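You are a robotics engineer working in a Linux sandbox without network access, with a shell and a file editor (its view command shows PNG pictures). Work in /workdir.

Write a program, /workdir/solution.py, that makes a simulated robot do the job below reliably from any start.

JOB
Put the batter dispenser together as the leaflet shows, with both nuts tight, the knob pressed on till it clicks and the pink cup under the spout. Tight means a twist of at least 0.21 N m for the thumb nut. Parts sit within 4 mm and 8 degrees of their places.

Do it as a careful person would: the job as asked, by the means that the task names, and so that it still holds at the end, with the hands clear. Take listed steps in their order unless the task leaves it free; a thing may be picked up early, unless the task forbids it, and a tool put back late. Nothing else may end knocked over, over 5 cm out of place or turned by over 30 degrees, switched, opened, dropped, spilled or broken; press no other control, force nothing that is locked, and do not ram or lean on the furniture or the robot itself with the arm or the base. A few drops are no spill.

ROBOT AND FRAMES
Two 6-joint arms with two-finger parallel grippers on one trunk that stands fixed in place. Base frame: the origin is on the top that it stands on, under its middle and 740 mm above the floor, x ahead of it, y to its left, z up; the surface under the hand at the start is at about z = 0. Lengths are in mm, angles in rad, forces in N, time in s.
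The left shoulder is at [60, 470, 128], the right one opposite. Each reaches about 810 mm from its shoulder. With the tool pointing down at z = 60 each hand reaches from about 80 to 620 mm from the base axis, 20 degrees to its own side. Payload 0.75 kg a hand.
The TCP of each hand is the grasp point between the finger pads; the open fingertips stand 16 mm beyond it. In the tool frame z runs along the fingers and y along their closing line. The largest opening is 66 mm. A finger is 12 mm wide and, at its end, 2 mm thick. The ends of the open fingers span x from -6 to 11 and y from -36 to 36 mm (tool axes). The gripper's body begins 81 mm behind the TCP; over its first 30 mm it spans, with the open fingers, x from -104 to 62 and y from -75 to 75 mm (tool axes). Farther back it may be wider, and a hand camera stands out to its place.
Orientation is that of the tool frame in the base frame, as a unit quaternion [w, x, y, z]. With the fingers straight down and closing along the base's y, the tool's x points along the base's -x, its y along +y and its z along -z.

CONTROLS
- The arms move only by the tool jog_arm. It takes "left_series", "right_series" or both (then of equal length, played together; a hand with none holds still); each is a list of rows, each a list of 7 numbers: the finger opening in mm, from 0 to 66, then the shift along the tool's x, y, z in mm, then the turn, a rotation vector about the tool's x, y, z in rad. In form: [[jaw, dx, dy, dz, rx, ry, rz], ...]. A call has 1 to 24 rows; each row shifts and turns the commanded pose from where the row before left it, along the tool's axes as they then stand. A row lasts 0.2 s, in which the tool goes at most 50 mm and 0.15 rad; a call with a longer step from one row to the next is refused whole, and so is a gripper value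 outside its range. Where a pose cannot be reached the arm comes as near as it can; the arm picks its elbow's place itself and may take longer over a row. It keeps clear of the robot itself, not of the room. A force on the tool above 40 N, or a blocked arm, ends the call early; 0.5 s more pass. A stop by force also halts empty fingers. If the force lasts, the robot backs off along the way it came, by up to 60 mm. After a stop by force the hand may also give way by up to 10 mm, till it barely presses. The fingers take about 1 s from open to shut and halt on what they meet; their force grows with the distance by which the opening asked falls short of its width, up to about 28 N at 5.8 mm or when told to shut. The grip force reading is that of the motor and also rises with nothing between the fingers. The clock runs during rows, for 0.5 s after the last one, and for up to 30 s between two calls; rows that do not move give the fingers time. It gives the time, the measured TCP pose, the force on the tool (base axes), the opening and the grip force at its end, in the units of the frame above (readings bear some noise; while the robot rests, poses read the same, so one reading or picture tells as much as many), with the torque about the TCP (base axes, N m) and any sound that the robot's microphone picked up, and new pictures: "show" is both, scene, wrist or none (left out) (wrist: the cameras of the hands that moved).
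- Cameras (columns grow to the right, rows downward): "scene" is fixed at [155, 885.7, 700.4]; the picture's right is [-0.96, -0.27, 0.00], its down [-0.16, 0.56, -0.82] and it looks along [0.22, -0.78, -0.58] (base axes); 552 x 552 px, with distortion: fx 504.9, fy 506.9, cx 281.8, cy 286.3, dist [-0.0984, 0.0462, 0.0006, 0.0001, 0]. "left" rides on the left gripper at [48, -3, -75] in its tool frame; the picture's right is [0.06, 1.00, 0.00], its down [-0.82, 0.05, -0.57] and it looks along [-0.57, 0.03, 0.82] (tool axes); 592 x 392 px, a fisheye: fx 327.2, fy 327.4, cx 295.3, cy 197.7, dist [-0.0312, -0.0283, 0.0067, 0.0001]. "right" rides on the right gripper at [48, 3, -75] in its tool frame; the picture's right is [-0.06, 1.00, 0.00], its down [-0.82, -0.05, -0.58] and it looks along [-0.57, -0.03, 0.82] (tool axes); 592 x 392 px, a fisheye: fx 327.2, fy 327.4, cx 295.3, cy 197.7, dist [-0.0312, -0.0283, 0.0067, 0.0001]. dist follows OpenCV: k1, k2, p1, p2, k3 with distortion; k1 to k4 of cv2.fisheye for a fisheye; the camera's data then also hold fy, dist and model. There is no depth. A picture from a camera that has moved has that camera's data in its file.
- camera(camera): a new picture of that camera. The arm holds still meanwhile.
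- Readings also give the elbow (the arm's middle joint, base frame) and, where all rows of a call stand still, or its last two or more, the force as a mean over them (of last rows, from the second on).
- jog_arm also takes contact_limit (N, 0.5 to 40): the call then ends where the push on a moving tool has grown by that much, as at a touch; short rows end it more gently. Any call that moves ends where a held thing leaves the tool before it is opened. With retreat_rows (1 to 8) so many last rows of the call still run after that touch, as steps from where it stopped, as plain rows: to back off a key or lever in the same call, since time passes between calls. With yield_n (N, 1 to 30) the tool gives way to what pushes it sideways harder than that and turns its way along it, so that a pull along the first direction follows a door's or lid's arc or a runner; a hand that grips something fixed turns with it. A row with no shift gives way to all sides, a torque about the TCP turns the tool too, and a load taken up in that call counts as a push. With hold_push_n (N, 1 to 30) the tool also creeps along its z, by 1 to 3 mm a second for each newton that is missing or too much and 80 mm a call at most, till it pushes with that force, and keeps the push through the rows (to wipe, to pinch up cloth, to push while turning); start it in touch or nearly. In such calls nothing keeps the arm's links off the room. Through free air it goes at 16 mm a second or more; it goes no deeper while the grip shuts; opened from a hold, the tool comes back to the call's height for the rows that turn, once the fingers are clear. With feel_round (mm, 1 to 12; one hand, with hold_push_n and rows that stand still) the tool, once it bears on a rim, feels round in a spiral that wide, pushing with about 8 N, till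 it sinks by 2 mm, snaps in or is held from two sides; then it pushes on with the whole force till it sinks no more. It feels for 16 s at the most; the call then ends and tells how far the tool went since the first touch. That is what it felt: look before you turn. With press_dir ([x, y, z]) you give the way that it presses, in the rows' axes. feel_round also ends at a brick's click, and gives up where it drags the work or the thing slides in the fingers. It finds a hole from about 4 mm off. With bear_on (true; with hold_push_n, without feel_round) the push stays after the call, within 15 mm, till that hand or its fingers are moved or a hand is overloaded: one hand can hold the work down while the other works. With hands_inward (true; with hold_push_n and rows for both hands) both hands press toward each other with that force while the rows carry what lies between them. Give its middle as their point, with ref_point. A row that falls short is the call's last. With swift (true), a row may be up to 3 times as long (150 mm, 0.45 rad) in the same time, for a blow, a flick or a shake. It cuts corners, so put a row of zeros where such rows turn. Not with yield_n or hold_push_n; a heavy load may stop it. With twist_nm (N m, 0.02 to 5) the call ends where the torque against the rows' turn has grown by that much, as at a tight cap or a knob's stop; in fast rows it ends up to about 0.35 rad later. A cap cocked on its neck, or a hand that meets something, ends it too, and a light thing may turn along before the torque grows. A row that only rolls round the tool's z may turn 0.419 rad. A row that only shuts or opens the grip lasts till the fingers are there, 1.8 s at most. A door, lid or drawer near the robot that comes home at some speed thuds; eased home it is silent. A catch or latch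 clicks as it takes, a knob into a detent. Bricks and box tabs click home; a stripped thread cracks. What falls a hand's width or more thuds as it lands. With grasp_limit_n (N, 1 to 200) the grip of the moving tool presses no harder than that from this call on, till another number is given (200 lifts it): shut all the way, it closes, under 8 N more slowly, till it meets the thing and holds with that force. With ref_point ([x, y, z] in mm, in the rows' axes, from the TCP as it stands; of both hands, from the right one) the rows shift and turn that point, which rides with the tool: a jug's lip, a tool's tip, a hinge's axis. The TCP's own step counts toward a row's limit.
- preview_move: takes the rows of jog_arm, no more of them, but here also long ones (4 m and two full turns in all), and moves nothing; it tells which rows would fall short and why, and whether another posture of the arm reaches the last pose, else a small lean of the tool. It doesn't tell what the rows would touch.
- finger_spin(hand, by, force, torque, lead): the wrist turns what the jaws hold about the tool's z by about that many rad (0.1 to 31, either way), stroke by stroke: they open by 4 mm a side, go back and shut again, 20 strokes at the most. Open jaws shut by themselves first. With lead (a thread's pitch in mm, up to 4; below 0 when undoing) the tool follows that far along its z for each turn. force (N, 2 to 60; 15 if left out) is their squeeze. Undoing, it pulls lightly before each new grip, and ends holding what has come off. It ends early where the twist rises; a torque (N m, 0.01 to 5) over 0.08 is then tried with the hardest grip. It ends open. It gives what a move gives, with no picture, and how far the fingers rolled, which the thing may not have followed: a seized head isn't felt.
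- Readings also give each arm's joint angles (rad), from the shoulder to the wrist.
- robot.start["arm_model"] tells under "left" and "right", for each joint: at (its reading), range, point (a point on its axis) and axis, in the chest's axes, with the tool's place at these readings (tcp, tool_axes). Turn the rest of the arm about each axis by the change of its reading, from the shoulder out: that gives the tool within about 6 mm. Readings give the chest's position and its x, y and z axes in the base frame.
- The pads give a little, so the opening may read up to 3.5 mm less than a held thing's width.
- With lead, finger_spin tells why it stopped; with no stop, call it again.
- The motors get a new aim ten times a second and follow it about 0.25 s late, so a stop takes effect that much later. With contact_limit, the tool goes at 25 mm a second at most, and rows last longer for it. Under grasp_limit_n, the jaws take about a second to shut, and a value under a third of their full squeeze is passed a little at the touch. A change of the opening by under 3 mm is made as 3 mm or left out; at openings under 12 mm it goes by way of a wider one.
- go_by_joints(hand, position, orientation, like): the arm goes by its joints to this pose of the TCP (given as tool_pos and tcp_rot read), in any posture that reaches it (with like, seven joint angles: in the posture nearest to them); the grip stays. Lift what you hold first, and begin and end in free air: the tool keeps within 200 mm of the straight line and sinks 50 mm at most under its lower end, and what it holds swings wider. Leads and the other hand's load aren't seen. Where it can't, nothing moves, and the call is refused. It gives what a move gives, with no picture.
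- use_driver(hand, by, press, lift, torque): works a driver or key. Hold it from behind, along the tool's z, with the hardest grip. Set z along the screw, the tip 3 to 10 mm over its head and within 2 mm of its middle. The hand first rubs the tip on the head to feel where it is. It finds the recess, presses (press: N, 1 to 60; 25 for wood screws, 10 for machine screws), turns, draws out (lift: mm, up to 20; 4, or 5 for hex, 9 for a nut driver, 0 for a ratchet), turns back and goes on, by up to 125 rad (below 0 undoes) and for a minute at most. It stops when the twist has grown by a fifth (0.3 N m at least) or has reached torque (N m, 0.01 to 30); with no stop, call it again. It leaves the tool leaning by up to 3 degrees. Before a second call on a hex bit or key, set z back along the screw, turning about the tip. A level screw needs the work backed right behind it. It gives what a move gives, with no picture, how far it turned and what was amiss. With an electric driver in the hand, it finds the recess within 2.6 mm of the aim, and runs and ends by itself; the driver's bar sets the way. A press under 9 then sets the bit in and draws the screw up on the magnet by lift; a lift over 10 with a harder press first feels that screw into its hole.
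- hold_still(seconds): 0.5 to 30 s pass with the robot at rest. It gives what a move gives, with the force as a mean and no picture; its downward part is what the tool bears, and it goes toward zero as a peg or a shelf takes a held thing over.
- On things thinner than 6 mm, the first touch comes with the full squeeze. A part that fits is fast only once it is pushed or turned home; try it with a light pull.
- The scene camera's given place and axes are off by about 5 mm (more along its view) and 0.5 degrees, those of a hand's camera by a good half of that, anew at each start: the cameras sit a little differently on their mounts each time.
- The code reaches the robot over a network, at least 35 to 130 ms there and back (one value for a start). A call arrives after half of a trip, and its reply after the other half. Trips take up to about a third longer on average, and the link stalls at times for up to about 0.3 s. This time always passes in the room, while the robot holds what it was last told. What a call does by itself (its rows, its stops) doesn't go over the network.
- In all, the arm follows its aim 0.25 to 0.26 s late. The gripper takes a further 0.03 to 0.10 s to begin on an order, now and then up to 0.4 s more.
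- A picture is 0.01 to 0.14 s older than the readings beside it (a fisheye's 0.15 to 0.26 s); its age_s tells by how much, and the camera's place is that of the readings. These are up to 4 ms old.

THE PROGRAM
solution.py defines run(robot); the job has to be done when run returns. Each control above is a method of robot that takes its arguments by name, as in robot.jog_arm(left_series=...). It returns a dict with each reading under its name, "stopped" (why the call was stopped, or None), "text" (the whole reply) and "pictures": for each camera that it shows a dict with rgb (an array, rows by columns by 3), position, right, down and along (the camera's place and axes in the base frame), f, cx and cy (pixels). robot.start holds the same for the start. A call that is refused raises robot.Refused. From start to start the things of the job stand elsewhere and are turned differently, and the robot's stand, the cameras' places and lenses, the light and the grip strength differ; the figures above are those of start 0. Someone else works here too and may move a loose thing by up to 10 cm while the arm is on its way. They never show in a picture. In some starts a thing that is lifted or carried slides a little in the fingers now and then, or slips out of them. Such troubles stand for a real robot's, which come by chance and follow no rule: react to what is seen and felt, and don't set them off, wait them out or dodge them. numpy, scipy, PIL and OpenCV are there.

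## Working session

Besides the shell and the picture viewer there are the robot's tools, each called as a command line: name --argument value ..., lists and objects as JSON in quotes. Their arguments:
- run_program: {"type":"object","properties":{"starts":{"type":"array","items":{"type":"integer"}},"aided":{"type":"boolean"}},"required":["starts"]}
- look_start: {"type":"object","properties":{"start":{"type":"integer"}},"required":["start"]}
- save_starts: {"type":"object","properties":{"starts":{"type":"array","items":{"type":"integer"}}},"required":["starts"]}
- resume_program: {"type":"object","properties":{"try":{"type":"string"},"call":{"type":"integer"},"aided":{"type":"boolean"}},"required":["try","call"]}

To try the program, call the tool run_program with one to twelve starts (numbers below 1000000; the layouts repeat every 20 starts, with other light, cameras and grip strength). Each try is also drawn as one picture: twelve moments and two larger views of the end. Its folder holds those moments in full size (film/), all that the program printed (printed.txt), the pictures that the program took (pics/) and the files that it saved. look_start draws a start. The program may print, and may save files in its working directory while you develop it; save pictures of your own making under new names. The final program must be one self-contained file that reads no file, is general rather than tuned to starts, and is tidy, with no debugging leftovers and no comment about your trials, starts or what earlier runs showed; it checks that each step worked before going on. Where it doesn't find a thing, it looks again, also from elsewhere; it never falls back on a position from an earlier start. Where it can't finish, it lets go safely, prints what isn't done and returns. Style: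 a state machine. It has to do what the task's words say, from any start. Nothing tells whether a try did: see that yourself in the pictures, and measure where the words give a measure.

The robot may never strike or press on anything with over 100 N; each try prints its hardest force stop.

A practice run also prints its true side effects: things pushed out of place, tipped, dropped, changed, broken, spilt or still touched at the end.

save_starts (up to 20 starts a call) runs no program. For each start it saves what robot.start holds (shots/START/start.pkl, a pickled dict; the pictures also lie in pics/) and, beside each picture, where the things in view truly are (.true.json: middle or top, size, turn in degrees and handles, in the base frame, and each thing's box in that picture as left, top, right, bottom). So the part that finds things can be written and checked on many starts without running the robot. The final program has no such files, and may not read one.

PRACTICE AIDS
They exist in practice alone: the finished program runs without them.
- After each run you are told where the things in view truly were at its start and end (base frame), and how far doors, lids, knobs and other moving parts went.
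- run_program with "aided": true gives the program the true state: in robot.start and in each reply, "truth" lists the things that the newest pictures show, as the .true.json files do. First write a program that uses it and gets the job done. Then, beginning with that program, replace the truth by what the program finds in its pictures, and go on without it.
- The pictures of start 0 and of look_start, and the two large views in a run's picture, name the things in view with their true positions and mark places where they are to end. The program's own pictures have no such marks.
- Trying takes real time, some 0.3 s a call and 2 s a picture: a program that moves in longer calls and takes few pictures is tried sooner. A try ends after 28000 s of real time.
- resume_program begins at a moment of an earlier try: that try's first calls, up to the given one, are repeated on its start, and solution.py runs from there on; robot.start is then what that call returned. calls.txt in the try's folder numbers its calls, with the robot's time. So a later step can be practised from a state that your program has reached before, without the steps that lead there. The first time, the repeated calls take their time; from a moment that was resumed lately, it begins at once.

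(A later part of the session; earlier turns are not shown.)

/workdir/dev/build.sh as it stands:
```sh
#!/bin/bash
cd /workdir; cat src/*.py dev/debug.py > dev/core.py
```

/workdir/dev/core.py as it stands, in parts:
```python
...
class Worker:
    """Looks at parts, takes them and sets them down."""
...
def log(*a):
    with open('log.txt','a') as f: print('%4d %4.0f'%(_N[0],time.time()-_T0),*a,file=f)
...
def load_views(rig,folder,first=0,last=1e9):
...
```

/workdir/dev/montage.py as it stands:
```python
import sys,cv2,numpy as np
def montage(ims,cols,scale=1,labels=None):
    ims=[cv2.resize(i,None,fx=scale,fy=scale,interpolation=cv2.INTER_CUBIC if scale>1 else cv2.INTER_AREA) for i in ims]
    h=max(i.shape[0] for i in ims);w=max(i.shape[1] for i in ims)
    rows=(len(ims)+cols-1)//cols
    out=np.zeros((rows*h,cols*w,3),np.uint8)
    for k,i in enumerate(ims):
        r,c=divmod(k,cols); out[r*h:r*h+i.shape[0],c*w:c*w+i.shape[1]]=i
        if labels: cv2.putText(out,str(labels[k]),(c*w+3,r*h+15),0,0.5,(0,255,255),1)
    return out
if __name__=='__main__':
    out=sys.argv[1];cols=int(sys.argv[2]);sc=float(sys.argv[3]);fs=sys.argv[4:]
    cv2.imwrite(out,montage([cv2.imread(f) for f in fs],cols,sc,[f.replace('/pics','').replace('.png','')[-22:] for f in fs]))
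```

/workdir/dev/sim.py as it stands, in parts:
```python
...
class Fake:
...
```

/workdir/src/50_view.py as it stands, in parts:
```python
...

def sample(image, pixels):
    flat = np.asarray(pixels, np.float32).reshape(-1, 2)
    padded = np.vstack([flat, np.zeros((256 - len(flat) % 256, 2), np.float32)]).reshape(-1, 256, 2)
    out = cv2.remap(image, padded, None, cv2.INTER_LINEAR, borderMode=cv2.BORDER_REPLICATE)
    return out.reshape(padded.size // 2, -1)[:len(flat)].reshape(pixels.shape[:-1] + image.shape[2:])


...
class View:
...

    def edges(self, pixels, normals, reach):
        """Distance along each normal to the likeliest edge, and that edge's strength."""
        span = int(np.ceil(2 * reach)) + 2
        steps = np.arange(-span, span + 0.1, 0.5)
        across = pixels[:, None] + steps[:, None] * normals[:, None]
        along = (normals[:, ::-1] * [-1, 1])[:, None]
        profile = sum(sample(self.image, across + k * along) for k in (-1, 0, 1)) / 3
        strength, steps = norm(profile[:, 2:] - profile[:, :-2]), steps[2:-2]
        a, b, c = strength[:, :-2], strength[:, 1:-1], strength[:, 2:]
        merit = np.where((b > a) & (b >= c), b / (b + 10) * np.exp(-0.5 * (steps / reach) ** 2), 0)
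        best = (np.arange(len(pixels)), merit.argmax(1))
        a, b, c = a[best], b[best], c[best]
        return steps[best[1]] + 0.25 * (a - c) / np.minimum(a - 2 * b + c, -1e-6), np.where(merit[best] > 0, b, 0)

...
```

run_program --starts '[20,21,22,23,24,25,26,27,28,29]' --aided true

```text
start 20: the program ran to its end; ended at 48 s after 28 calls; force stops 0; side effects: none; picture: runs/010_start20/film.png
truly, at the start (base frame, mm): dispenser stand middle [322.0, 4.0, 103.0], turned 93.0 degrees; small pink cup middle [471.0, -59.0, 27.0], turned 132.0 degrees; funnel yoke middle [351.0, 313.0, 28.0], turned 0.0 degrees; batter funnel middle [162.0, -200.0, 40.0], turned -90.0 degrees; valve rod middle [466.0, -157.0, 105.0], turned -90.0 degrees; valve spring middle [431.0, -118.0, 26.0], turned 123.0 degrees; funnel lid middle [264.0, -330.0, 27.0], turned -40.0 degrees; thumb nut middle [196.0, 155.0, 14.0], turned 111.0 degrees; thumb nut middle [440.0, 85.0, 21.0], turned 120.0 degrees; valve knob middle [424.0, 220.0, 25.0], turned -105.0 degrees; dispenser board middle [366.0, 28.0, 20.0], turned -90.0 degrees; dispenser leaflet middle [646.0, 339.0, 133.0], turned -89.0 degrees
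truly, at the end (base frame, mm): dispenser stand middle [322.0, 4.0, 103.0], turned 93.0 degrees; small pink cup middle [471.0, -59.0, 27.0], turned 132.0 degrees; funnel yoke middle [351.0, 313.0, 28.0], turned 0.0 degrees; batter funnel middle [162.0, -200.0, 40.0], turned -90.0 degrees; valve rod middle [466.0, -157.0, 105.0], turned -90.0 degrees; valve spring middle [431.0, -118.0, 26.0], turned 123.0 degrees; funnel lid middle [264.0, -330.0, 27.0], turned -40.0 degrees; thumb nut middle [196.0, 155.0, 14.0], turned 111.0 degrees; thumb nut middle [440.0, 85.0, 21.0], turned 120.0 degrees; valve knob middle [424.0, 220.0, 25.0], turned -105.0 degrees; steamer cloth middle [472.0, -535.0, 27.0], its own corners [[395.0, -482.0, 3.0], [361.0, -587.0, 2.0], [506.0, -607.0, 0.0], [500.0, -397.0, 47.0]], 25% lying open; dispenser leaflet middle [646.0, 339.0, 133.0], turned -89.0 degrees

start 21: the program ran to its end; ended at 48 s after 28 calls; force stops 0; side effects: none; picture: runs/010_start21/film.png
truly, at the start (base frame, mm): dispenser stand middle [523.0, -98.0, 97.0], turned -2.0 degrees; small pink cup middle [243.0, -313.0, 27.0], turned 55.0 degrees; funnel yoke middle [351.0, 213.0, 28.0], turned 0.0 degrees; batter funnel middle [486.0, -364.0, 80.0], turned 130.0 degrees; valve rod middle [466.0, -257.0, 105.0], turned -90.0 degrees; valve spring middle [339.0, -93.0, 26.0], turned 66.0 degrees; funnel lid middle [256.0, -132.0, 27.0], turned -94.0 degrees; thumb nut middle [163.0, -16.0, 9.0], turned -113.0 degrees; thumb nut middle [431.0, 7.0, 21.0], turned 170.0 degrees; valve knob middle [307.0, 104.0, 25.0], turned 103.0 degrees; dispenser board middle [366.0, -72.0, 20.0], turned -90.0 degrees; dispenser leaflet middle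 [638.0, 228.0, 133.0], turned -90.0 degrees
truly, at the end (base frame, mm): dispenser stand middle [523.0, -98.0, 97.0], turned -2.0 degrees; small pink cup middle [243.0, -313.0, 27.0], turned 55.0 degrees; funnel yoke middle [351.0, 213.0, 28.0], turned 0.0 degrees; batter funnel middle [486.0, -364.0, 80.0], turned 130.0 degrees; valve rod middle [466.0, -257.0, 105.0], turned -90.0 degrees; valve spring middle [339.0, -93.0, 26.0], turned 66.0 degrees; funnel lid middle [256.0, -132.0, 27.0], turned -94.0 degrees; thumb nut middle [163.0, -16.0, 9.0], turned -113.0 degrees; thumb nut middle [431.0, 7.0, 21.0], turned 170.0 degrees; valve knob middle [307.0, 104.0, 25.0], turned 103.0 degrees; steamer cloth middle [473.0, -635.0, 27.0], its own corners [[395.0, -582.0, 3.0], [362.0, -687.0, 2.0], [506.0, -706.0, 0.0], [500.0, -497.0, 47.0]], 25% lying open; dispenser leaflet middle [638.0, 228.0, 133.0], turned -90.0 degrees

start 22: the program ran to its end; ended at 48 s after 28 calls; force stops 0; side effects: none; picture: runs/010_start22/film.png
truly, at the start (base frame, mm): dispenser stand middle [282.0, 102.0, 97.0], turned 178.0 degrees; small pink cup middle [256.0, -97.0, 27.0], turned -90.0 degrees; funnel yoke middle [351.0, 363.0, 28.0], turned 0.0 degrees; batter funnel middle [489.0, -233.0, 80.0], turned 127.0 degrees; valve rod middle [466.0, -107.0, 105.0], turned -90.0 degrees; valve spring middle [517.0, -117.0, 26.0], turned 20.0 degrees; funnel lid middle [344.0, -223.0, 27.0], turned 115.0 degrees; thumb nut middle [236.0, 259.0, 21.0], turned 111.0 degrees; thumb nut middle [501.0, 245.0, 21.0], turned -72.0 degrees; valve knob middle [476.0, 157.0, 25.0], turned 36.0 degrees; dispenser board middle [366.0, 78.0, 20.0],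 turned -90.0 degrees; dispenser leaflet middle [638.0, 378.0, 133.0], turned -90.0 degrees
truly, at the end (base frame, mm): dispenser stand middle [282.0, 102.0, 97.0], turned 178.0 degrees; small pink cup middle [256.0, -97.0, 27.0], turned -90.0 degrees; funnel yoke middle [351.0, 363.0, 28.0], turned 0.0 degrees; batter funnel middle [489.0, -233.0, 80.0], turned 127.0 degrees; valve rod middle [466.0, -107.0, 105.0], turned -90.0 degrees; valve spring middle [517.0, -117.0, 26.0], turned 20.0 degrees; funnel lid middle [344.0, -223.0, 27.0], turned 115.0 degrees; thumb nut middle [236.0, 259.0, 21.0], turned 111.0 degrees; thumb nut middle [501.0, 245.0, 21.0], turned -72.0 degrees; valve knob middle [476.0, 157.0, 25.0], turned 36.0 degrees; steamer cloth middle [472.0, -485.0, 27.0], its own corners [[395.0, -432.0, 3.0], [361.0, -537.0, 2.0], [506.0, -557.0, 0.0], [500.0, -347.0, 47.0]], 25% lying open; dispenser leaflet middle [638.0, 378.0, 133.0], turned -90.0 degrees; purple puto pack middle [146.0, -635.0, 23.0], turned 3.0 degrees

start 23: the program ran to its end; ended at 49 s after 28 calls; force stops 0; side effects: none; picture: runs/010_start23/film.png
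truly, at the start (base frame, mm): dispenser stand middle [381.0, 67.0, 103.0], turned -18.0 degrees; small pink cup middle [392.0, -125.0, 27.0], turned 101.0 degrees; funnel yoke middle [351.0, 313.0, 28.0], turned 0.0 degrees; batter funnel middle [508.0, -285.0, 80.0], turned -105.0 degrees; valve rod middle [466.0, -157.0, 105.0], turned -90.0 degrees; valve spring middle [325.0, -186.0, 26.0], turned -38.0 degrees; funnel lid middle [239.0, -280.0, 27.0], turned -175.0 degrees; thumb nut middle [196.0, 218.0, 14.0], turned 70.0 degrees; thumb nut middle [345.0, 202.0, 21.0], turned 46.0 degrees; valve knob middle [468.0, 203.0, 25.0], turned -109.0 degrees; dispenser board middle [366.0, 28.0, 20.0], turned -90.0 degrees; dispenser leaflet middle [645.0, 324.0, 133.0], turned -89.0 degrees
truly, at the end (base frame, mm): dispenser stand middle [381.0, 67.0, 103.0], turned -18.0 degrees; small pink cup middle [392.0, -125.0, 27.0], turned 101.0 degrees; funnel yoke middle [351.0, 313.0, 28.0], turned 0.0 degrees; batter funnel middle [508.0, -285.0, 80.0], turned -105.0 degrees; valve rod middle [466.0, -157.0, 105.0], turned -90.0 degrees; valve spring middle [325.0, -186.0, 26.0], turned -38.0 degrees; funnel lid middle [239.0, -280.0, 27.0], turned -175.0 degrees; thumb nut middle [196.0, 218.0, 14.0], turned 70.0 degrees; thumb nut middle [345.0, 202.0, 21.0], turned 46.0 degrees; valve knob middle [468.0, 203.0, 25.0], turned -109.0 degrees; steamer cloth middle [473.0, -535.0, 27.0], its own corners [[395.0, -482.0, 3.0], [362.0, -587.0, 2.0], [506.0, -606.0, 0.0], [500.0, -397.0, 47.0]], 25% lying open; dispenser leaflet middle [645.0, 324.0, 133.0], turned -89.0 degrees

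start 24: the program ran to its end; ended at 48 s after 28 calls; force stops 0; side effects: none; picture: runs/010_start24/film.png
truly, at the start (base frame, mm): dispenser stand middle [458.0, 41.0, 103.0], turned -92.0 degrees; small pink cup middle [333.0, -25.0, 27.0], turned -166.0 degrees; funnel yoke middle [350.0, 313.0, 28.0], turned 0.0 degrees; batter funnel middle [465.0, -296.0, 80.0], turned -17.0 degrees; valve rod middle [464.0, -158.0, 105.0], turned -90.0 degrees; valve spring middle [361.0, -211.0, 26.0], turned 32.0 degrees; funnel lid middle [198.0, -172.0, 26.0], turned -10.0 degrees; thumb nut middle [210.0, 215.0, 21.0], turned -122.0 degrees; thumb nut middle [375.0, 212.0, 21.0], turned -105.0 degrees; valve knob middle [318.0, 128.0, 25.0], turned 10.0 degrees; dispenser board middle [365.0, 27.0, 20.0], turned -90.0 degrees; dispenser leaflet middle [638.0, 328.0, 133.0], turned -90.0 degrees
truly, at the end (base frame, mm): dispenser stand middle [458.0, 41.0, 103.0], turned -92.0 degrees; small pink cup middle [333.0, -25.0, 27.0], turned -166.0 degrees; funnel yoke middle [350.0, 313.0, 28.0], turned 0.0 degrees; batter funnel middle [465.0, -296.0, 80.0], turned -17.0 degrees; valve rod middle [464.0, -158.0, 105.0], turned -90.0 degrees; valve spring middle [361.0, -211.0, 26.0], turned 32.0 degrees; funnel lid middle [198.0, -172.0, 26.0], turned -10.0 degrees; thumb nut middle [210.0, 215.0, 21.0], turned -122.0 degrees; thumb nut middle [375.0, 212.0, 21.0], turned -105.0 degrees; valve knob middle [318.0, 128.0, 25.0], turned 10.0 degrees; steamer cloth middle [472.0, -535.0, 27.0], its own corners [[395.0, -482.0, 3.0], [361.0, -587.0, 2.0], [506.0, -607.0, 0.0], [500.0, -397.0, 47.0]], 25% lying open; dispenser leaflet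 middle [638.0, 328.0, 133.0], turned -90.0 degrees

start 25: the program ran to its end; ended at 50 s after 28 calls; force stops 0; side effects: none; picture: runs/010_start25/film.png
truly, at the start (base frame, mm): dispenser stand middle [281.0, -22.0, 103.0], turned -90.0 degrees; small pink cup middle [125.0, -137.0, 22.0], turned 85.0 degrees; funnel yoke middle [301.0, 263.0, 28.0], turned 0.0 degrees; batter funnel middle [312.0, -357.0, 80.0], turned -180.0 degrees; valve rod middle [416.0, -207.0, 105.0], turned -90.0 degrees; valve spring middle [376.0, -137.0, 26.0], turned 73.0 degrees; funnel lid middle [150.0, -262.0, 26.0], turned 22.0 degrees; thumb nut middle [144.0, 69.0, 11.0], turned 102.0 degrees; thumb nut middle [413.0, 28.0, 21.0], turned -93.0 degrees; valve knob middle [456.0, 83.0, 25.0], turned 18.0 degrees; dispenser board middle [316.0, -22.0, 20.0], turned -90.0 degrees; dispenser leaflet middle [599.0, 275.0, 133.0], turned -90.0 degrees
truly, at the end (base frame, mm): dispenser stand middle [281.0, -22.0, 103.0], turned -90.0 degrees; small pink cup middle [125.0, -137.0, 22.0], turned 85.0 degrees; funnel yoke middle [301.0, 263.0, 28.0], turned 0.0 degrees; batter funnel middle [312.0, -357.0, 80.0], turned -180.0 degrees; valve rod middle [416.0, -207.0, 105.0], turned -90.0 degrees; valve spring middle [376.0, -137.0, 26.0], turned 73.0 degrees; funnel lid middle [150.0, -262.0, 26.0], turned 22.0 degrees; thumb nut middle [144.0, 69.0, 11.0], turned 102.0 degrees; thumb nut middle [413.0, 28.0, 21.0], turned -93.0 degrees; valve knob middle [456.0, 83.0, 25.0], turned 18.0 degrees; steamer cloth middle [422.0, -585.0, 27.0], its own corners [[345.0, -532.0, 3.0], [311.0, -637.0, 2.0], [456.0, -657.0, 0.0], [450.0, -447.0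, 47.0]], 25% lying open; dispenser leaflet middle [599.0, 275.0, 133.0], turned -90.0 degrees

start 26: the program ran to its end; ended at 48 s after 28 calls; force stops 0; side effects: none; picture: runs/010_start26/film.png
truly, at the start (base frame, mm): dispenser stand middle [319.0, 50.0, 103.0], turned 12.0 degrees; small pink cup middle [303.0, -168.0, 27.0], turned 78.0 degrees; funnel yoke middle [351.0, 313.0, 28.0], turned 0.0 degrees; batter funnel middle [431.0, -323.0, 80.0], turned 96.0 degrees; valve rod middle [466.0, -157.0, 105.0], turned -90.0 degrees; valve spring middle [232.0, -98.0, 26.0], turned 164.0 degrees; funnel lid middle [220.0, -314.0, 27.0], turned 121.0 degrees; thumb nut middle [164.0, 225.0, 9.0], turned 115.0 degrees; thumb nut middle [435.0, 213.0, 21.0], turned 11.0 degrees; valve knob middle [509.0, 201.0, 25.0], turned 93.0 degrees; dispenser board middle [366.0, 28.0, 20.0], turned -90.0 degrees; dispenser leaflet middle [638.0, 328.0, 133.0], turned -90.0 degrees
truly, at the end (base frame, mm): dispenser stand middle [319.0, 50.0, 103.0], turned 12.0 degrees; small pink cup middle [303.0, -168.0, 27.0], turned 78.0 degrees; funnel yoke middle [351.0, 313.0, 28.0], turned 0.0 degrees; batter funnel middle [431.0, -323.0, 80.0], turned 96.0 degrees; valve rod middle [466.0, -157.0, 105.0], turned -90.0 degrees; valve spring middle [232.0, -98.0, 26.0], turned 164.0 degrees; funnel lid middle [220.0, -314.0, 27.0], turned 121.0 degrees; thumb nut middle [164.0, 225.0, 9.0], turned 115.0 degrees; thumb nut middle [435.0, 213.0, 21.0], turned 11.0 degrees; valve knob middle [509.0, 201.0, 25.0], turned 93.0 degrees; steamer cloth middle [472.0, -535.0, 27.0], its own corners [[395.0, -482.0, 3.0], [361.0, -587.0, 2.0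], [506.0, -607.0, 0.0], [500.0, -397.0, 47.0]], 25% lying open; dispenser leaflet middle [638.0, 328.0, 133.0], turned -90.0 degrees

start 27: the program ran to its end; ended at 51 s after 28 calls; force stops 0; side effects: none; picture: runs/010_start27/film.png
truly, at the start (base frame, mm): dispenser stand middle [240.0, 15.0, 97.0], turned 10.0 degrees; small pink cup middle [478.0, -55.0, 27.0], turned 84.0 degrees; funnel yoke middle [351.0, 313.0, 28.0], turned 0.0 degrees; batter funnel middle [369.0, -257.0, 80.0], turned -160.0 degrees; valve rod middle [466.0, -157.0, 105.0], turned -90.0 degrees; valve spring middle [229.0, -162.0, 26.0], turned -19.0 degrees; funnel lid middle [219.0, -272.0, 27.0], turned -123.0 degrees; thumb nut middle [208.0, 206.0, 21.0], turned 63.0 degrees; thumb nut middle [448.0, 88.0, 21.0], turned -99.0 degrees; valve knob middle [589.0, 80.0, 13.0], turned 121.0 degrees; dispenser board middle [366.0, 28.0, 20.0], turned -90.0 degrees; dispenser leaflet middle [647.0, 343.0, 133.0], turned -91.0 degrees
truly, at the end (base frame, mm): dispenser stand middle [240.0, 15.0, 97.0], turned 10.0 degrees; small pink cup middle [478.0, -55.0, 27.0], turned 84.0 degrees; funnel yoke middle [351.0, 313.0, 28.0], turned 0.0 degrees; batter funnel middle [369.0, -257.0, 80.0], turned -160.0 degrees; valve rod middle [466.0, -157.0, 105.0], turned -90.0 degrees; valve spring middle [229.0, -162.0, 26.0], turned -19.0 degrees; funnel lid middle [219.0, -272.0, 27.0], turned -123.0 degrees; thumb nut middle [208.0, 206.0, 21.0], turned 63.0 degrees; thumb nut middle [448.0, 88.0, 21.0], turned -99.0 degrees; valve knob middle [589.0, 80.0, 13.0], turned 121.0 degrees; steamer cloth middle [473.0, -535.0, 27.0], its own corners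 [[395.0, -482.0, 3.0], [362.0, -587.0, 2.0], [506.0, -606.0, 0.0], [500.0, -397.0, 47.0]], 25% lying open; dispenser leaflet middle [647.0, 343.0, 133.0], turned -91.0 degrees

start 28: the program ran to its end; ended at 50 s after 28 calls; force stops 0; side effects: none; picture: runs/010_start28/film.png
truly, at the start (base frame, mm): dispenser stand middle [496.0, 11.0, 97.0], turned -174.0 degrees; small pink cup middle [258.0, -24.0, 27.0], turned 142.0 degrees; funnel yoke middle [351.0, 313.0, 28.0], turned 0.0 degrees; batter funnel middle [448.0, -314.0, 80.0], turned -140.0 degrees; valve rod middle [466.0, -157.0, 105.0], turned -90.0 degrees; valve spring middle [198.0, -200.0, 14.0], turned -50.0 degrees; funnel lid middle [235.0, -292.0, 27.0], turned 116.0 degrees; thumb nut middle [220.0, 148.0, 21.0], turned -167.0 degrees; thumb nut middle [411.0, 217.0, 21.0], turned -155.0 degrees; valve knob middle [361.0, 121.0, 25.0], turned -29.0 degrees; dispenser board middle [366.0, 28.0, 20.0], turned -90.0 degrees; dispenser leaflet middle [645.0, 342.0, 133.0], turned -91.0 degrees
truly, at the end (base frame, mm): dispenser stand middle [496.0, 11.0, 97.0], turned -174.0 degrees; small pink cup middle [258.0, -24.0, 27.0], turned 142.0 degrees; funnel yoke middle [351.0, 313.0, 28.0], turned 0.0 degrees; batter funnel middle [448.0, -314.0, 80.0], turned -140.0 degrees; valve rod middle [466.0, -157.0, 105.0], turned -90.0 degrees; valve spring middle [198.0, -200.0, 14.0], turned -50.0 degrees; funnel lid middle [235.0, -292.0, 27.0], turned 116.0 degrees; thumb nut middle [220.0, 148.0, 21.0], turned -167.0 degrees; thumb nut middle [411.0, 217.0, 21.0], turned -155.0 degrees; valve knob middle [361.0, 121.0, 25.0], turned -29.0 degrees;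 steamer cloth middle [472.0, -535.0, 27.0], its own corners [[395.0, -482.0, 3.0], [361.0, -587.0, 2.0], [506.0, -607.0, 0.0], [500.0, -397.0, 47.0]], 25% lying open; dispenser leaflet middle [645.0, 342.0, 133.0], turned -91.0 degrees

start 29: the program ran to its end; ended at 49 s after 28 calls; force stops 0; side effects: none; picture: runs/010_start29/film.png
truly, at the start (base frame, mm): dispenser stand middle [266.0, -102.0, 97.0], turned -174.0 degrees; small pink cup middle [453.0, -51.0, 27.0], turned -68.0 degrees; funnel yoke middle [351.0, 213.0, 28.0], turned 0.0 degrees; batter funnel middle [486.0, -358.0, 80.0], turned 158.0 degrees; valve rod middle [466.0, -257.0, 105.0], turned -90.0 degrees; valve spring middle [438.0, -194.0, 26.0], turned -12.0 degrees; funnel lid middle [254.0, -260.0, 27.0], turned 135.0 degrees; thumb nut middle [158.0, 114.0, 9.0], turned -156.0 degrees; thumb nut middle [361.0, 8.0, 21.0], turned 57.0 degrees; valve knob middle [386.0, 95.0, 25.0], turned -18.0 degrees; dispenser board middle [366.0, -72.0, 20.0], turned -90.0 degrees; dispenser leaflet middle [638.0, 228.0, 133.0], turned -90.0 degrees
truly, at the end (base frame, mm): dispenser stand middle [266.0, -102.0, 97.0], turned -174.0 degrees; small pink cup middle [453.0, -51.0, 27.0], turned -68.0 degrees; funnel yoke middle [351.0, 213.0, 28.0], turned 0.0 degrees; batter funnel middle [486.0, -358.0, 80.0], turned 158.0 degrees; valve rod middle [466.0, -257.0, 105.0], turned -90.0 degrees; valve spring middle [438.0, -194.0, 26.0], turned -12.0 degrees; funnel lid middle [254.0, -260.0, 27.0], turned 135.0 degrees; thumb nut middle [158.0, 114.0, 9.0], turned -156.0 degrees; thumb nut middle [361.0, 8.0, 21.0], turned 57.0 degrees; valve knob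 middle [386.0, 95.0, 25.0], turned -18.0 degrees; steamer cloth middle [473.0, -635.0, 27.0], its own corners [[395.0, -582.0, 3.0], [362.0, -687.0, 2.0], [506.0, -706.0, 0.0], [500.0, -497.0, 47.0]], 25% lying open; dispenser leaflet middle [638.0, 228.0, 133.0], turned -90.0 degrees
```

run_program --starts '[30,31,33,36,37]' --aided true

```text
start 30: the program ran to its end; ended at 51 s after 28 calls; force stops 0; side effects: none; picture: runs/011_start30/film.png
truly, at the start (base frame, mm): dispenser stand middle [241.0, 48.0, 103.0], turned -96.0 degrees; small pink cup middle [406.0, -175.0, 27.0], turned 171.0 degrees; funnel yoke middle [351.0, 313.0, 28.0], turned 0.0 degrees; batter funnel middle [589.0, 5.0, 36.0], turned -98.0 degrees; valve rod middle [466.0, -157.0, 105.0], turned -90.0 degrees; valve spring middle [346.0, 50.0, 26.0], turned -52.0 degrees; funnel lid middle [473.0, -318.0, 27.0], turned -75.0 degrees; thumb nut middle [197.0, 216.0, 14.0], turned 69.0 degrees; thumb nut middle [404.0, 126.0, 21.0], turned 124.0 degrees; valve knob middle [459.0, 196.0, 25.0], turned -115.0 degrees; dispenser board middle [366.0, 28.0, 20.0], turned -90.0 degrees; dispenser leaflet middle [642.0, 323.0, 133.0], turned -90.0 degrees
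truly, at the end (base frame, mm): dispenser stand middle [241.0, 48.0, 103.0], turned -96.0 degrees; small pink cup middle [406.0, -175.0, 27.0], turned 171.0 degrees; funnel yoke middle [351.0, 313.0, 28.0], turned 0.0 degrees; batter funnel middle [589.0, 5.0, 36.0], turned -98.0 degrees; valve rod middle [466.0, -157.0, 105.0], turned -90.0 degrees; valve spring middle [346.0, 50.0, 26.0], turned -52.0 degrees; funnel lid middle [473.0, -318.0, 27.0], turned -75.0 degrees; thumb nut middle [197.0, 216.0, 14.0], turned 69.0 degrees; thumb nut middle [404.0, 126.0, 21.0], turned 124.0 degrees; valve knob middle [459.0, 196.0, 25.0], turned -115.0 degrees; steamer cloth middle [473.0, -535.0, 27.0], its own corners [[395.0, -482.0, 3.0], [362.0, -587.0, 2.0], [506.0, -606.0, 0.0], [500.0, -397.0, 47.0]], 25% lying open; dispenser leaflet middle [642.0, 323.0, 133.0], turned -90.0 degrees

start 31: the program ran to its end; ended at 50 s after 28 calls; force stops 0; side effects: none; picture: runs/011_start31/film.png
truly, at the start (base frame, mm): dispenser stand middle [283.0, -18.0, 103.0], turned -102.0 degrees; small pink cup middle [210.0, -192.0, 27.0], turned 66.0 degrees; funnel yoke middle [351.0, 313.0, 28.0], turned 0.0 degrees; batter funnel middle [417.0, -310.0, 80.0], turned -23.0 degrees; valve rod middle [466.0, -157.0, 105.0], turned -90.0 degrees; valve spring middle [541.0, 25.0, 7.0], turned -91.0 degrees; funnel lid middle [215.0, -322.0, 27.0], turned -14.0 degrees; thumb nut middle [179.0, 180.0, 9.0], turned -87.0 degrees; thumb nut middle [443.0, 93.0, 21.0], turned 144.0 degrees; valve knob middle [301.0, 208.0, 25.0], turned 144.0 degrees; dispenser board middle [366.0, 28.0, 20.0], turned -90.0 degrees; dispenser leaflet middle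 [643.0, 325.0, 133.0], turned -91.0 degrees
truly, at the end (base frame, mm): dispenser stand middle [283.0, -18.0, 103.0], turned -102.0 degrees; small pink cup middle [210.0, -192.0, 27.0], turned 66.0 degrees; funnel yoke middle [351.0, 313.0, 28.0], turned 0.0 degrees; batter funnel middle [417.0, -310.0, 80.0], turned -23.0 degrees; valve rod middle [466.0, -157.0, 105.0], turned -90.0 degrees; valve spring middle [541.0, 25.0, 7.0], turned -91.0 degrees; funnel lid middle [215.0, -322.0, 27.0], turned -14.0 degrees; thumb nut middle [179.0, 180.0, 9.0], turned -87.0 degrees; thumb nut middle [443.0, 93.0, 21.0], turned 144.0 degrees; valve knob middle [301.0, 208.0, 25.0], turned 144.0 degrees; steamer cloth middle [472.0, -535.0, 27.0], its own corners [[395.0, -482.0, 3.0], [361.0, -587.0, 2.0], [506.0, -607.0, 0.0], [500.0, -397.0, 47.0]], 25% lying open; dispenser leaflet middle [643.0, 325.0, 133.0], turned -91.0 degrees

start 33: the program ran to its end; ended at 51 s after 28 calls; force stops 0; side effects: none; picture: runs/011_start33/film.png
truly, at the start (base frame, mm): dispenser stand middle [463.0, -128.0, 97.0], turned 4.0 degrees; small pink cup middle [254.0, -56.0, 27.0], turned -25.0 degrees; funnel yoke middle [348.0, 227.0, 28.0], turned -1.0 degrees; batter funnel middle [389.0, -397.0, 80.0], turned -106.0 degrees; valve rod middle [455.0, -245.0, 105.0], turned -91.0 degrees; valve spring middle [499.0, -273.0, 26.0], turned -164.0 degrees; funnel lid middle [198.0, -226.0, 27.0], turned -48.0 degrees; thumb nut middle [186.0, 207.0, 15.0], turned 3.0 degrees; thumb nut middle [354.0, 106.0, 21.0], turned -55.0 degrees; valve knob middle [481.0, 81.0, 25.0], turned -46.0 degrees; dispenser board middle [358.0, -59.0, 20.0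], turned -91.0 degrees
truly, at the end (base frame, mm): dispenser stand middle [463.0, -128.0, 97.0], turned 4.0 degrees; small pink cup middle [254.0, -56.0, 27.0], turned -25.0 degrees; funnel yoke middle [348.0, 227.0, 28.0], turned -1.0 degrees; batter funnel middle [389.0, -397.0, 80.0], turned -106.0 degrees; valve rod middle [455.0, -245.0, 105.0], turned -91.0 degrees; valve spring middle [499.0, -273.0, 26.0], turned -164.0 degrees; funnel lid middle [198.0, -226.0, 27.0], turned -48.0 degrees; thumb nut middle [186.0, 207.0, 15.0], turned 3.0 degrees; thumb nut middle [354.0, 106.0, 21.0], turned -55.0 degrees; valve knob middle [481.0, 81.0, 25.0], turned -46.0 degrees; steamer cloth middle [473.0, -635.0, 27.0], its own corners [[395.0, -582.0, 3.0], [362.0, -687.0, 2.0], [506.0, -706.0, 0.0], [500.0, -497.0, 47.0]], 25% lying open; dispenser leaflet middle [650.0, 280.0, 133.0], turned -90.0 degrees

start 36: the program ran to its end; ended at 51 s after 28 calls; force stops 0; side effects: none; picture: runs/011_start36/film.png
truly, at the start (base frame, mm): dispenser stand middle [377.0, -48.0, 103.0], turned -178.0 degrees; small pink cup middle [207.0, -163.0, 27.0], turned 22.0 degrees; funnel yoke middle [351.0, 313.0, 28.0], turned 0.0 degrees; batter funnel middle [470.0, -262.0, 80.0], turned -164.0 degrees; valve rod middle [466.0, -157.0, 105.0], turned -90.0 degrees; valve spring middle [536.0, -133.0, 14.0], turned -39.0 degrees; funnel lid middle [262.0, -321.0, 27.0], turned 88.0 degrees; thumb nut middle [232.0, 86.0, 21.0], turned -141.0 degrees; thumb nut middle [493.0, 255.0, 21.0], turned -86.0 degrees; valve knob middle [455.0, 146.0, 25.0], turned 31.0 degrees; dispenser board middle [366.0, 28.0, 20.0], turned -90.0 degrees
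truly, at the end (base frame, mm): dispenser stand middle [377.0, -48.0, 103.0], turned -178.0 degrees; small pink cup middle [207.0, -163.0, 27.0], turned 22.0 degrees; funnel yoke middle [351.0, 313.0, 28.0], turned 0.0 degrees; batter funnel middle [470.0, -262.0, 80.0], turned -164.0 degrees; valve rod middle [466.0, -157.0, 105.0], turned -90.0 degrees; valve spring middle [536.0, -133.0, 14.0], turned -39.0 degrees; funnel lid middle [262.0, -321.0, 27.0], turned 88.0 degrees; thumb nut middle [232.0, 86.0, 21.0], turned -141.0 degrees; thumb nut middle [493.0, 255.0, 21.0], turned -86.0 degrees; valve knob middle [455.0, 146.0, 25.0], turned 31.0 degrees; steamer cloth middle [472.0, -535.0, 27.0], its own corners [[395.0, -482.0, 3.0], [361.0, -587.0, 2.0], [506.0, -607.0, 0.0], [500.0, -397.0, 47.0]], 25% lying open; dispenser leaflet middle [638.0, 328.0, 133.0], turned -90.0 degrees

start 37: the program ran to its end; ended at 48 s after 28 calls; force stops 0; side effects: none; picture: runs/011_start37/film.png
truly, at the start (base frame, mm): dispenser stand middle [362.0, -125.0, 103.0], turned 178.0 degrees; small pink cup middle [191.0, -64.0, 21.0], turned -123.0 degrees; funnel yoke middle [351.0, 213.0, 28.0], turned 0.0 degrees; batter funnel middle [438.0, -344.0, 80.0], turned -73.0 degrees; valve rod middle [466.0, -257.0, 105.0], turned -90.0 degrees; valve spring middle [505.0, -177.0, 26.0], turned 99.0 degrees; funnel lid middle [269.0, -340.0, 27.0], turned -77.0 degrees; thumb nut middle [176.0, 70.0, 9.0], turned -179.0 degrees; thumb nut middle [508.0, 58.0, 21.0], turned 10.0 degrees; valve knob middle [325.0, 111.0, 25.0], turned -161.0 degrees; dispenser board middle [366.0, -72.0, 20.0], turned -90.0 degrees; dispenser leaflet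 middle [645.0, 218.0, 133.0], turned -90.0 degrees
truly, at the end (base frame, mm): dispenser stand middle [362.0, -125.0, 103.0], turned 178.0 degrees; small pink cup middle [191.0, -64.0, 21.0], turned -123.0 degrees; funnel yoke middle [351.0, 213.0, 28.0], turned 0.0 degrees; batter funnel middle [438.0, -344.0, 80.0], turned -73.0 degrees; valve rod middle [466.0, -257.0, 105.0], turned -90.0 degrees; valve spring middle [505.0, -177.0, 26.0], turned 99.0 degrees; funnel lid middle [269.0, -340.0, 27.0], turned -77.0 degrees; thumb nut middle [176.0, 70.0, 9.0], turned -179.0 degrees; thumb nut middle [508.0, 58.0, 21.0], turned 10.0 degrees; valve knob middle [325.0, 111.0, 25.0], turned -161.0 degrees; steamer cloth middle [473.0, -635.0, 27.0], its own corners [[395.0, -582.0, 3.0], [362.0, -687.0, 2.0], [506.0, -706.0, 0.0], [500.0, -497.0, 47.0]], 25% lying open
```

```bash
cd /workdir/dev; python3 - <<'E'
from sim import *
from montage import montage
w=Worker(Fake(0));V=load_views(w.rig,'../runs/010_start20')
cv2.imwrite('../view/a.jpg',montage([v.rgb[::-1,::-1,::-1].copy() for v in V],3,1,range(12)))
E
```

```text
(no output)
```

View /workdir/view/a.jpg

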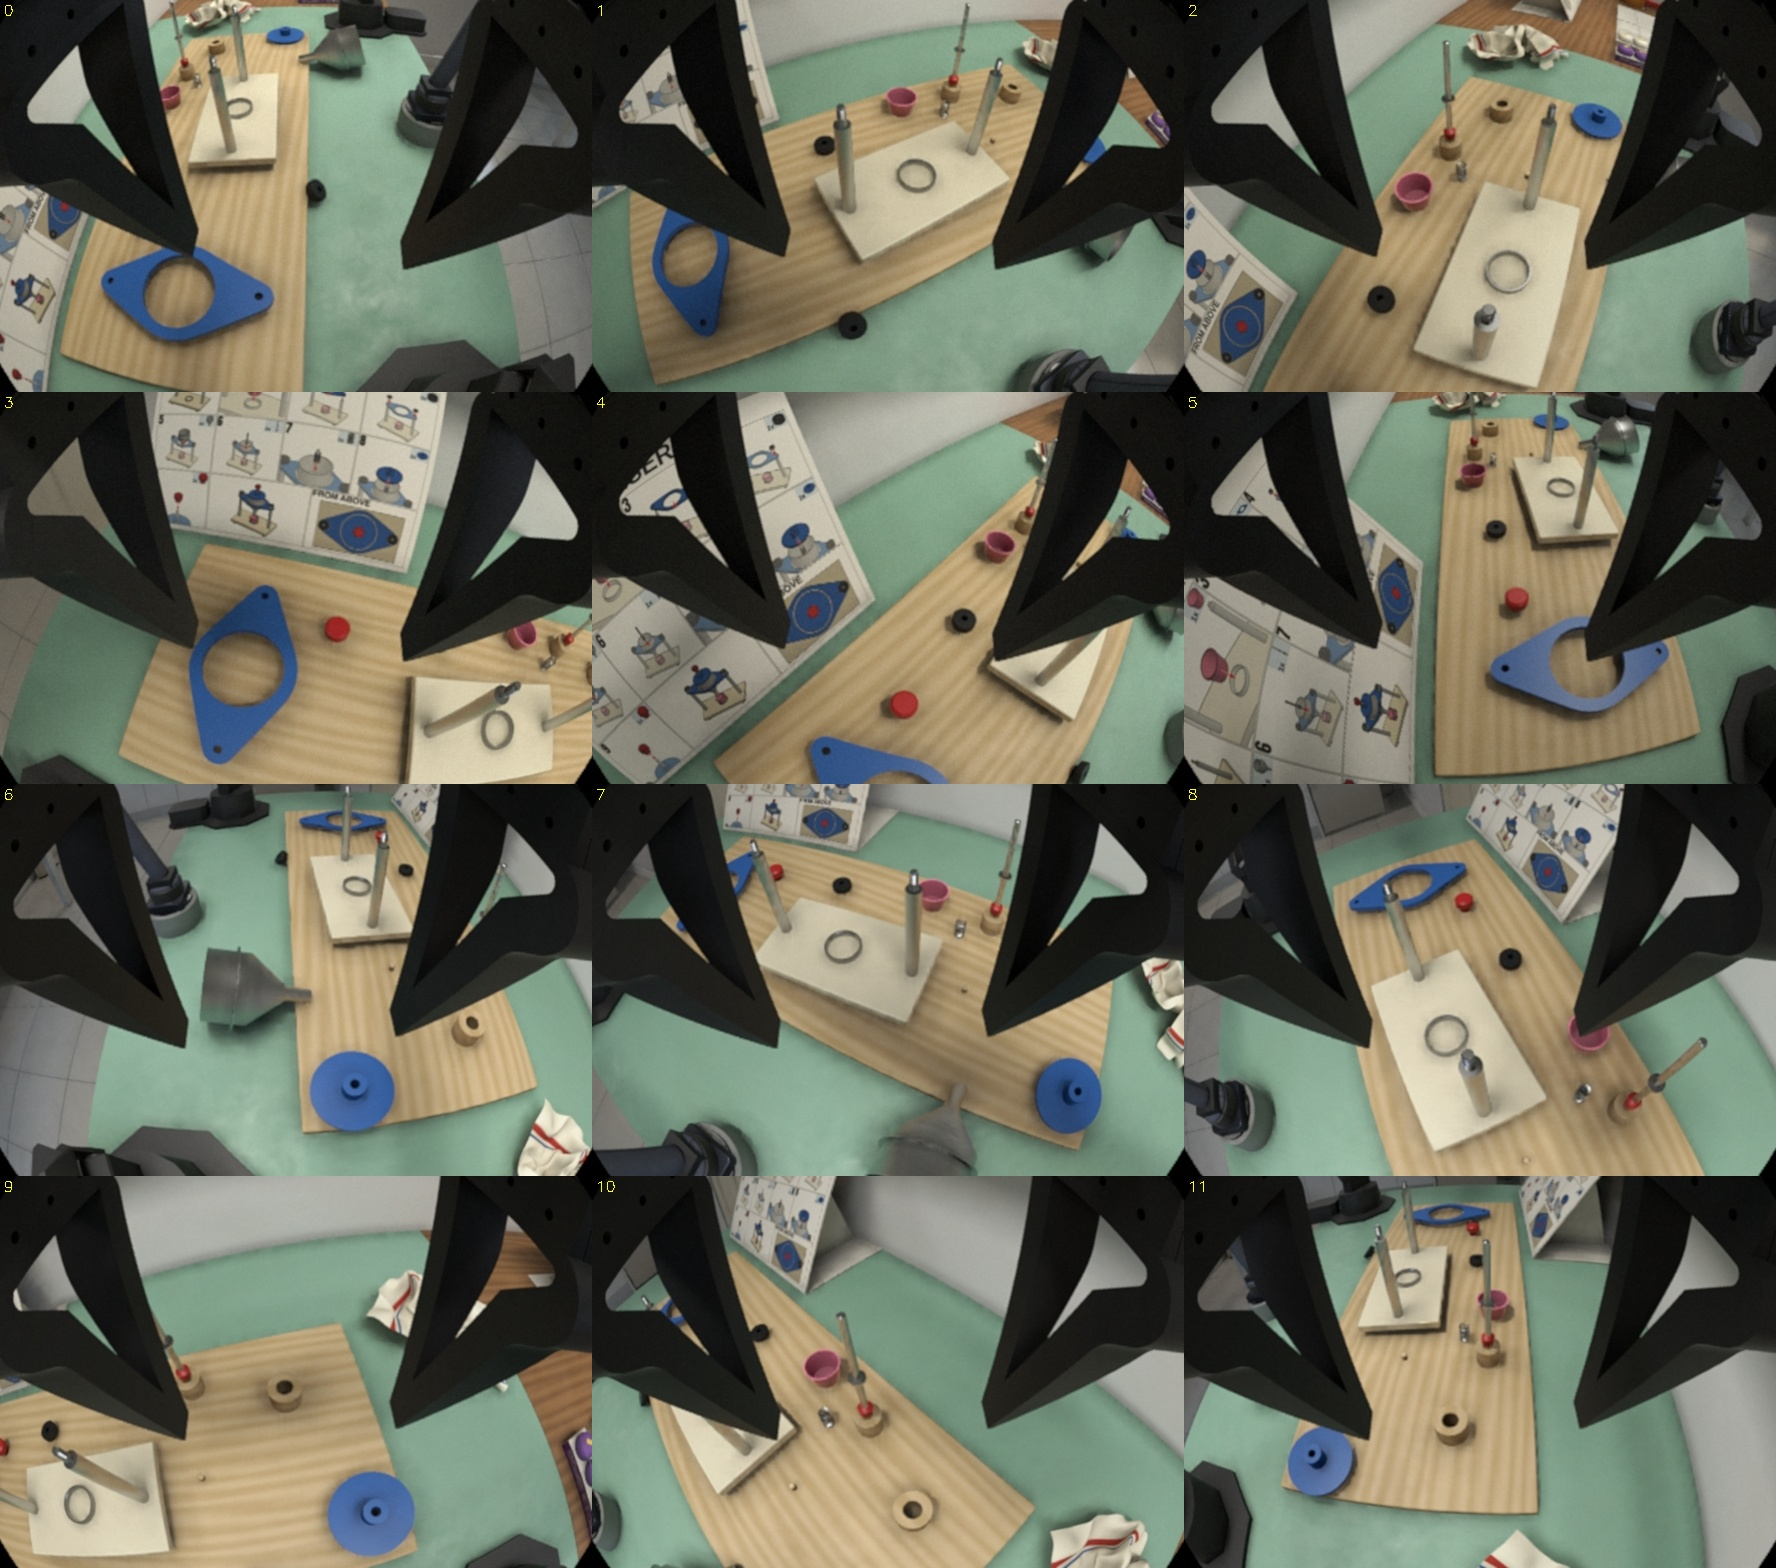

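```bash
cd /workdir/dev; cat > col.py <<'E'
from sim import *
from montage import montage
ims=[]
for d in sorted(glob.glob('../runs/01[01]_start*')):
    w=Worker(Fake(0));V=load_views(w.rig,d)
    for k in (0,6):
        px=np.vstack([cv2.GaussianBlur(v.rgb.astype(np.float32),(0,0),1)[v.free>0] for v in V[k:k+6]])
        L=np.log(px+4);a,b=L[:,0]-L[:,1],L[:,2]-L[:,1]
        H=np.histogram2d(b,a,176,[[-1.1,1.1],[-1.0,1.6]])[0]
        im=cv2.applyColorMap((np.log1p(H)/np.log(3000)*255).clip(0,255).astype(np.uint8),cv2.COLORMAP_TURBO)
        im[88]//=2;im[:,68]//=2
        ims.append(im)
cv2.imwrite('../view/a.jpg',montage(ims,8,1.2))
E
python3 col.py
```

```text
(no output)
```

View /workdir/view/a.jpg

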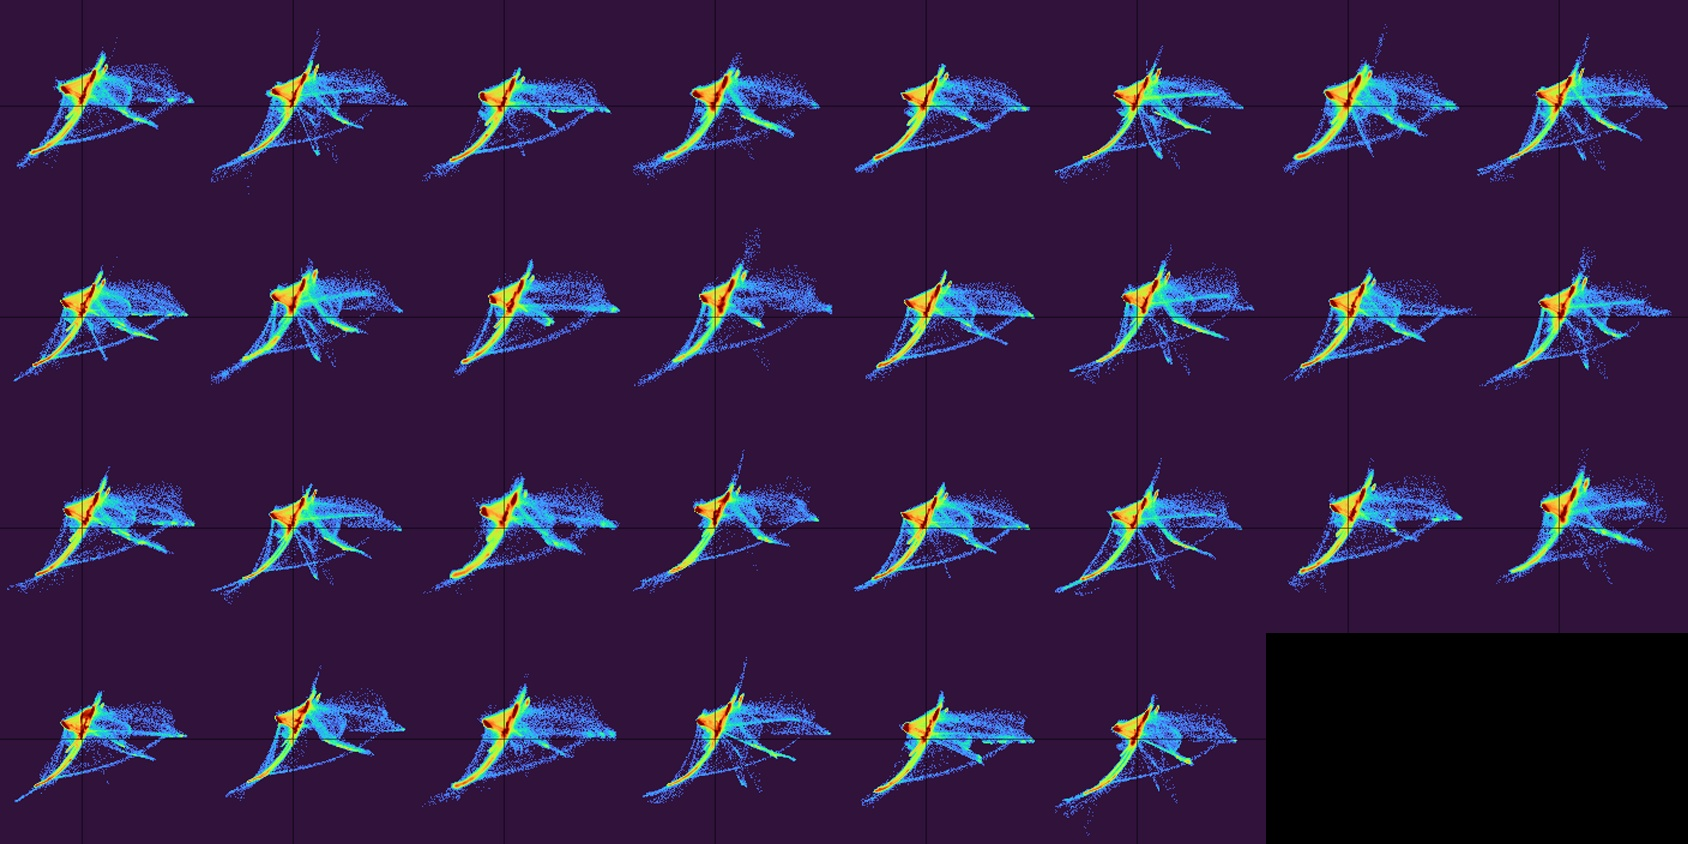

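```bash
cd /workdir; python3 - <<'E'
p='src/50_view.py';s=open(p).read()
s=s.replace('''    def edges(self, pixels, normals, reach):
        """Distance along each normal to the likeliest edge, and that edge's strength."""
''','''    @functools.cached_property
    def tints(self):
        """A mask for each colour of the scene; the table's green sets the white balance."""
        logs = np.log(cv2.GaussianBlur(self.rgb.astype(np.float32), (0, 0), 0.8) + 4)
        warm, cool = logs[..., 0] - logs[..., 1], logs[..., 2] - logs[..., 1]
        level = logs.max(2) - np.percentile(logs.max(2)[self.free > 0], 70)
        table = (warm < -0.1) & (abs(cool + 0.13) < 0.15) & (level > -0.6)
        if table.sum() > 3000:
            warm, cool = warm - np.median(warm[table]) - 0.22, cool - np.median(cool[table]) - 0.13
        lit, grey = level > -0.95, (abs(warm - 0.01) < 0.13) & (cool > -0.13 - 0.3 * level.clip(-0.3, 0) ** 1 * -1) & (cool < 0.12)
        masks = dict(green=lit & (warm < -0.13) & (cool < 0.02), wood=lit & (warm > 0.07) & (warm < 0.4) & (cool < -0.25),
                     cream=(level > -0.25) & (abs(warm - 0.04) < 0.08) & (abs(cool + 0.17) < 0.08), grey=(level > -1.2) & grey,
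                     blue=(level > -1.2) & (cool - warm > 0.45), black=~lit & (abs(warm) < 0.3) & (cool < 0.25),
                     red=(warm > 0.55) & (cool < 0.12 * warm), pink=(warm > 0.3) & (cool > 0.12 * warm))
        return {name: (mask * self.free).astype(np.float32) for name, mask in masks.items()}

    @functools.cached_property
    def shores(self):
        """A picture whose only edges lie between wood and table."""
        green, wood = [cv2.distanceTransform((cv2.blur(self.tints[name], (5, 5)) < 0.7).astype(np.uint8), cv2.DIST_L2, 3)
                       for name in ("green", "wood")]
        return np.clip(green - wood, -3, 3)[..., None] * 10

    def edges(self, pixels, normals, reach):
        """Distance along each normal to the likeliest edge, and that edge's strength."""
        image = self.image if reach < COARSE else self.shores
''').replace("sample(self.image, across + k * along)","sample(image, across + k * along)")
s=s.replace('''def sample(image''','''COARSE = 5


def sample(image''')
open(p,'w').write(s)
E
dev/build.sh; cd dev; cat > col.py <<'E'
from sim import *
from montage import montage
ims=[];C=dict(green=(0,90,0),wood=(0,70,120),cream=(150,255,255),grey=(170,170,170),blue=(255,60,0),black=(255,255,0),red=(0,0,255),pink=(255,0,255))
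for a in sys.argv[1:]:
    n,k=map(int,a.split(':'))
    w=Worker(Fake(0));v=load_views(w.rig,glob.glob('../runs/01[01]_start%d'%n)[0])[k]
    o=np.zeros_like(v.rgb)
    for c,col in C.items(): o[v.tints[c]>0]=col
    ims+=[v.rgb[::-1,::-1,::-1].copy(),o[::-1,::-1].copy()]
cv2.imwrite('../view/a.jpg',montage(ims,4,.8))
E
python3 col.py 21:10 23:7 25:7 27:2 30:8 31:4 36:10 37:1
```

```text
(no output)
```

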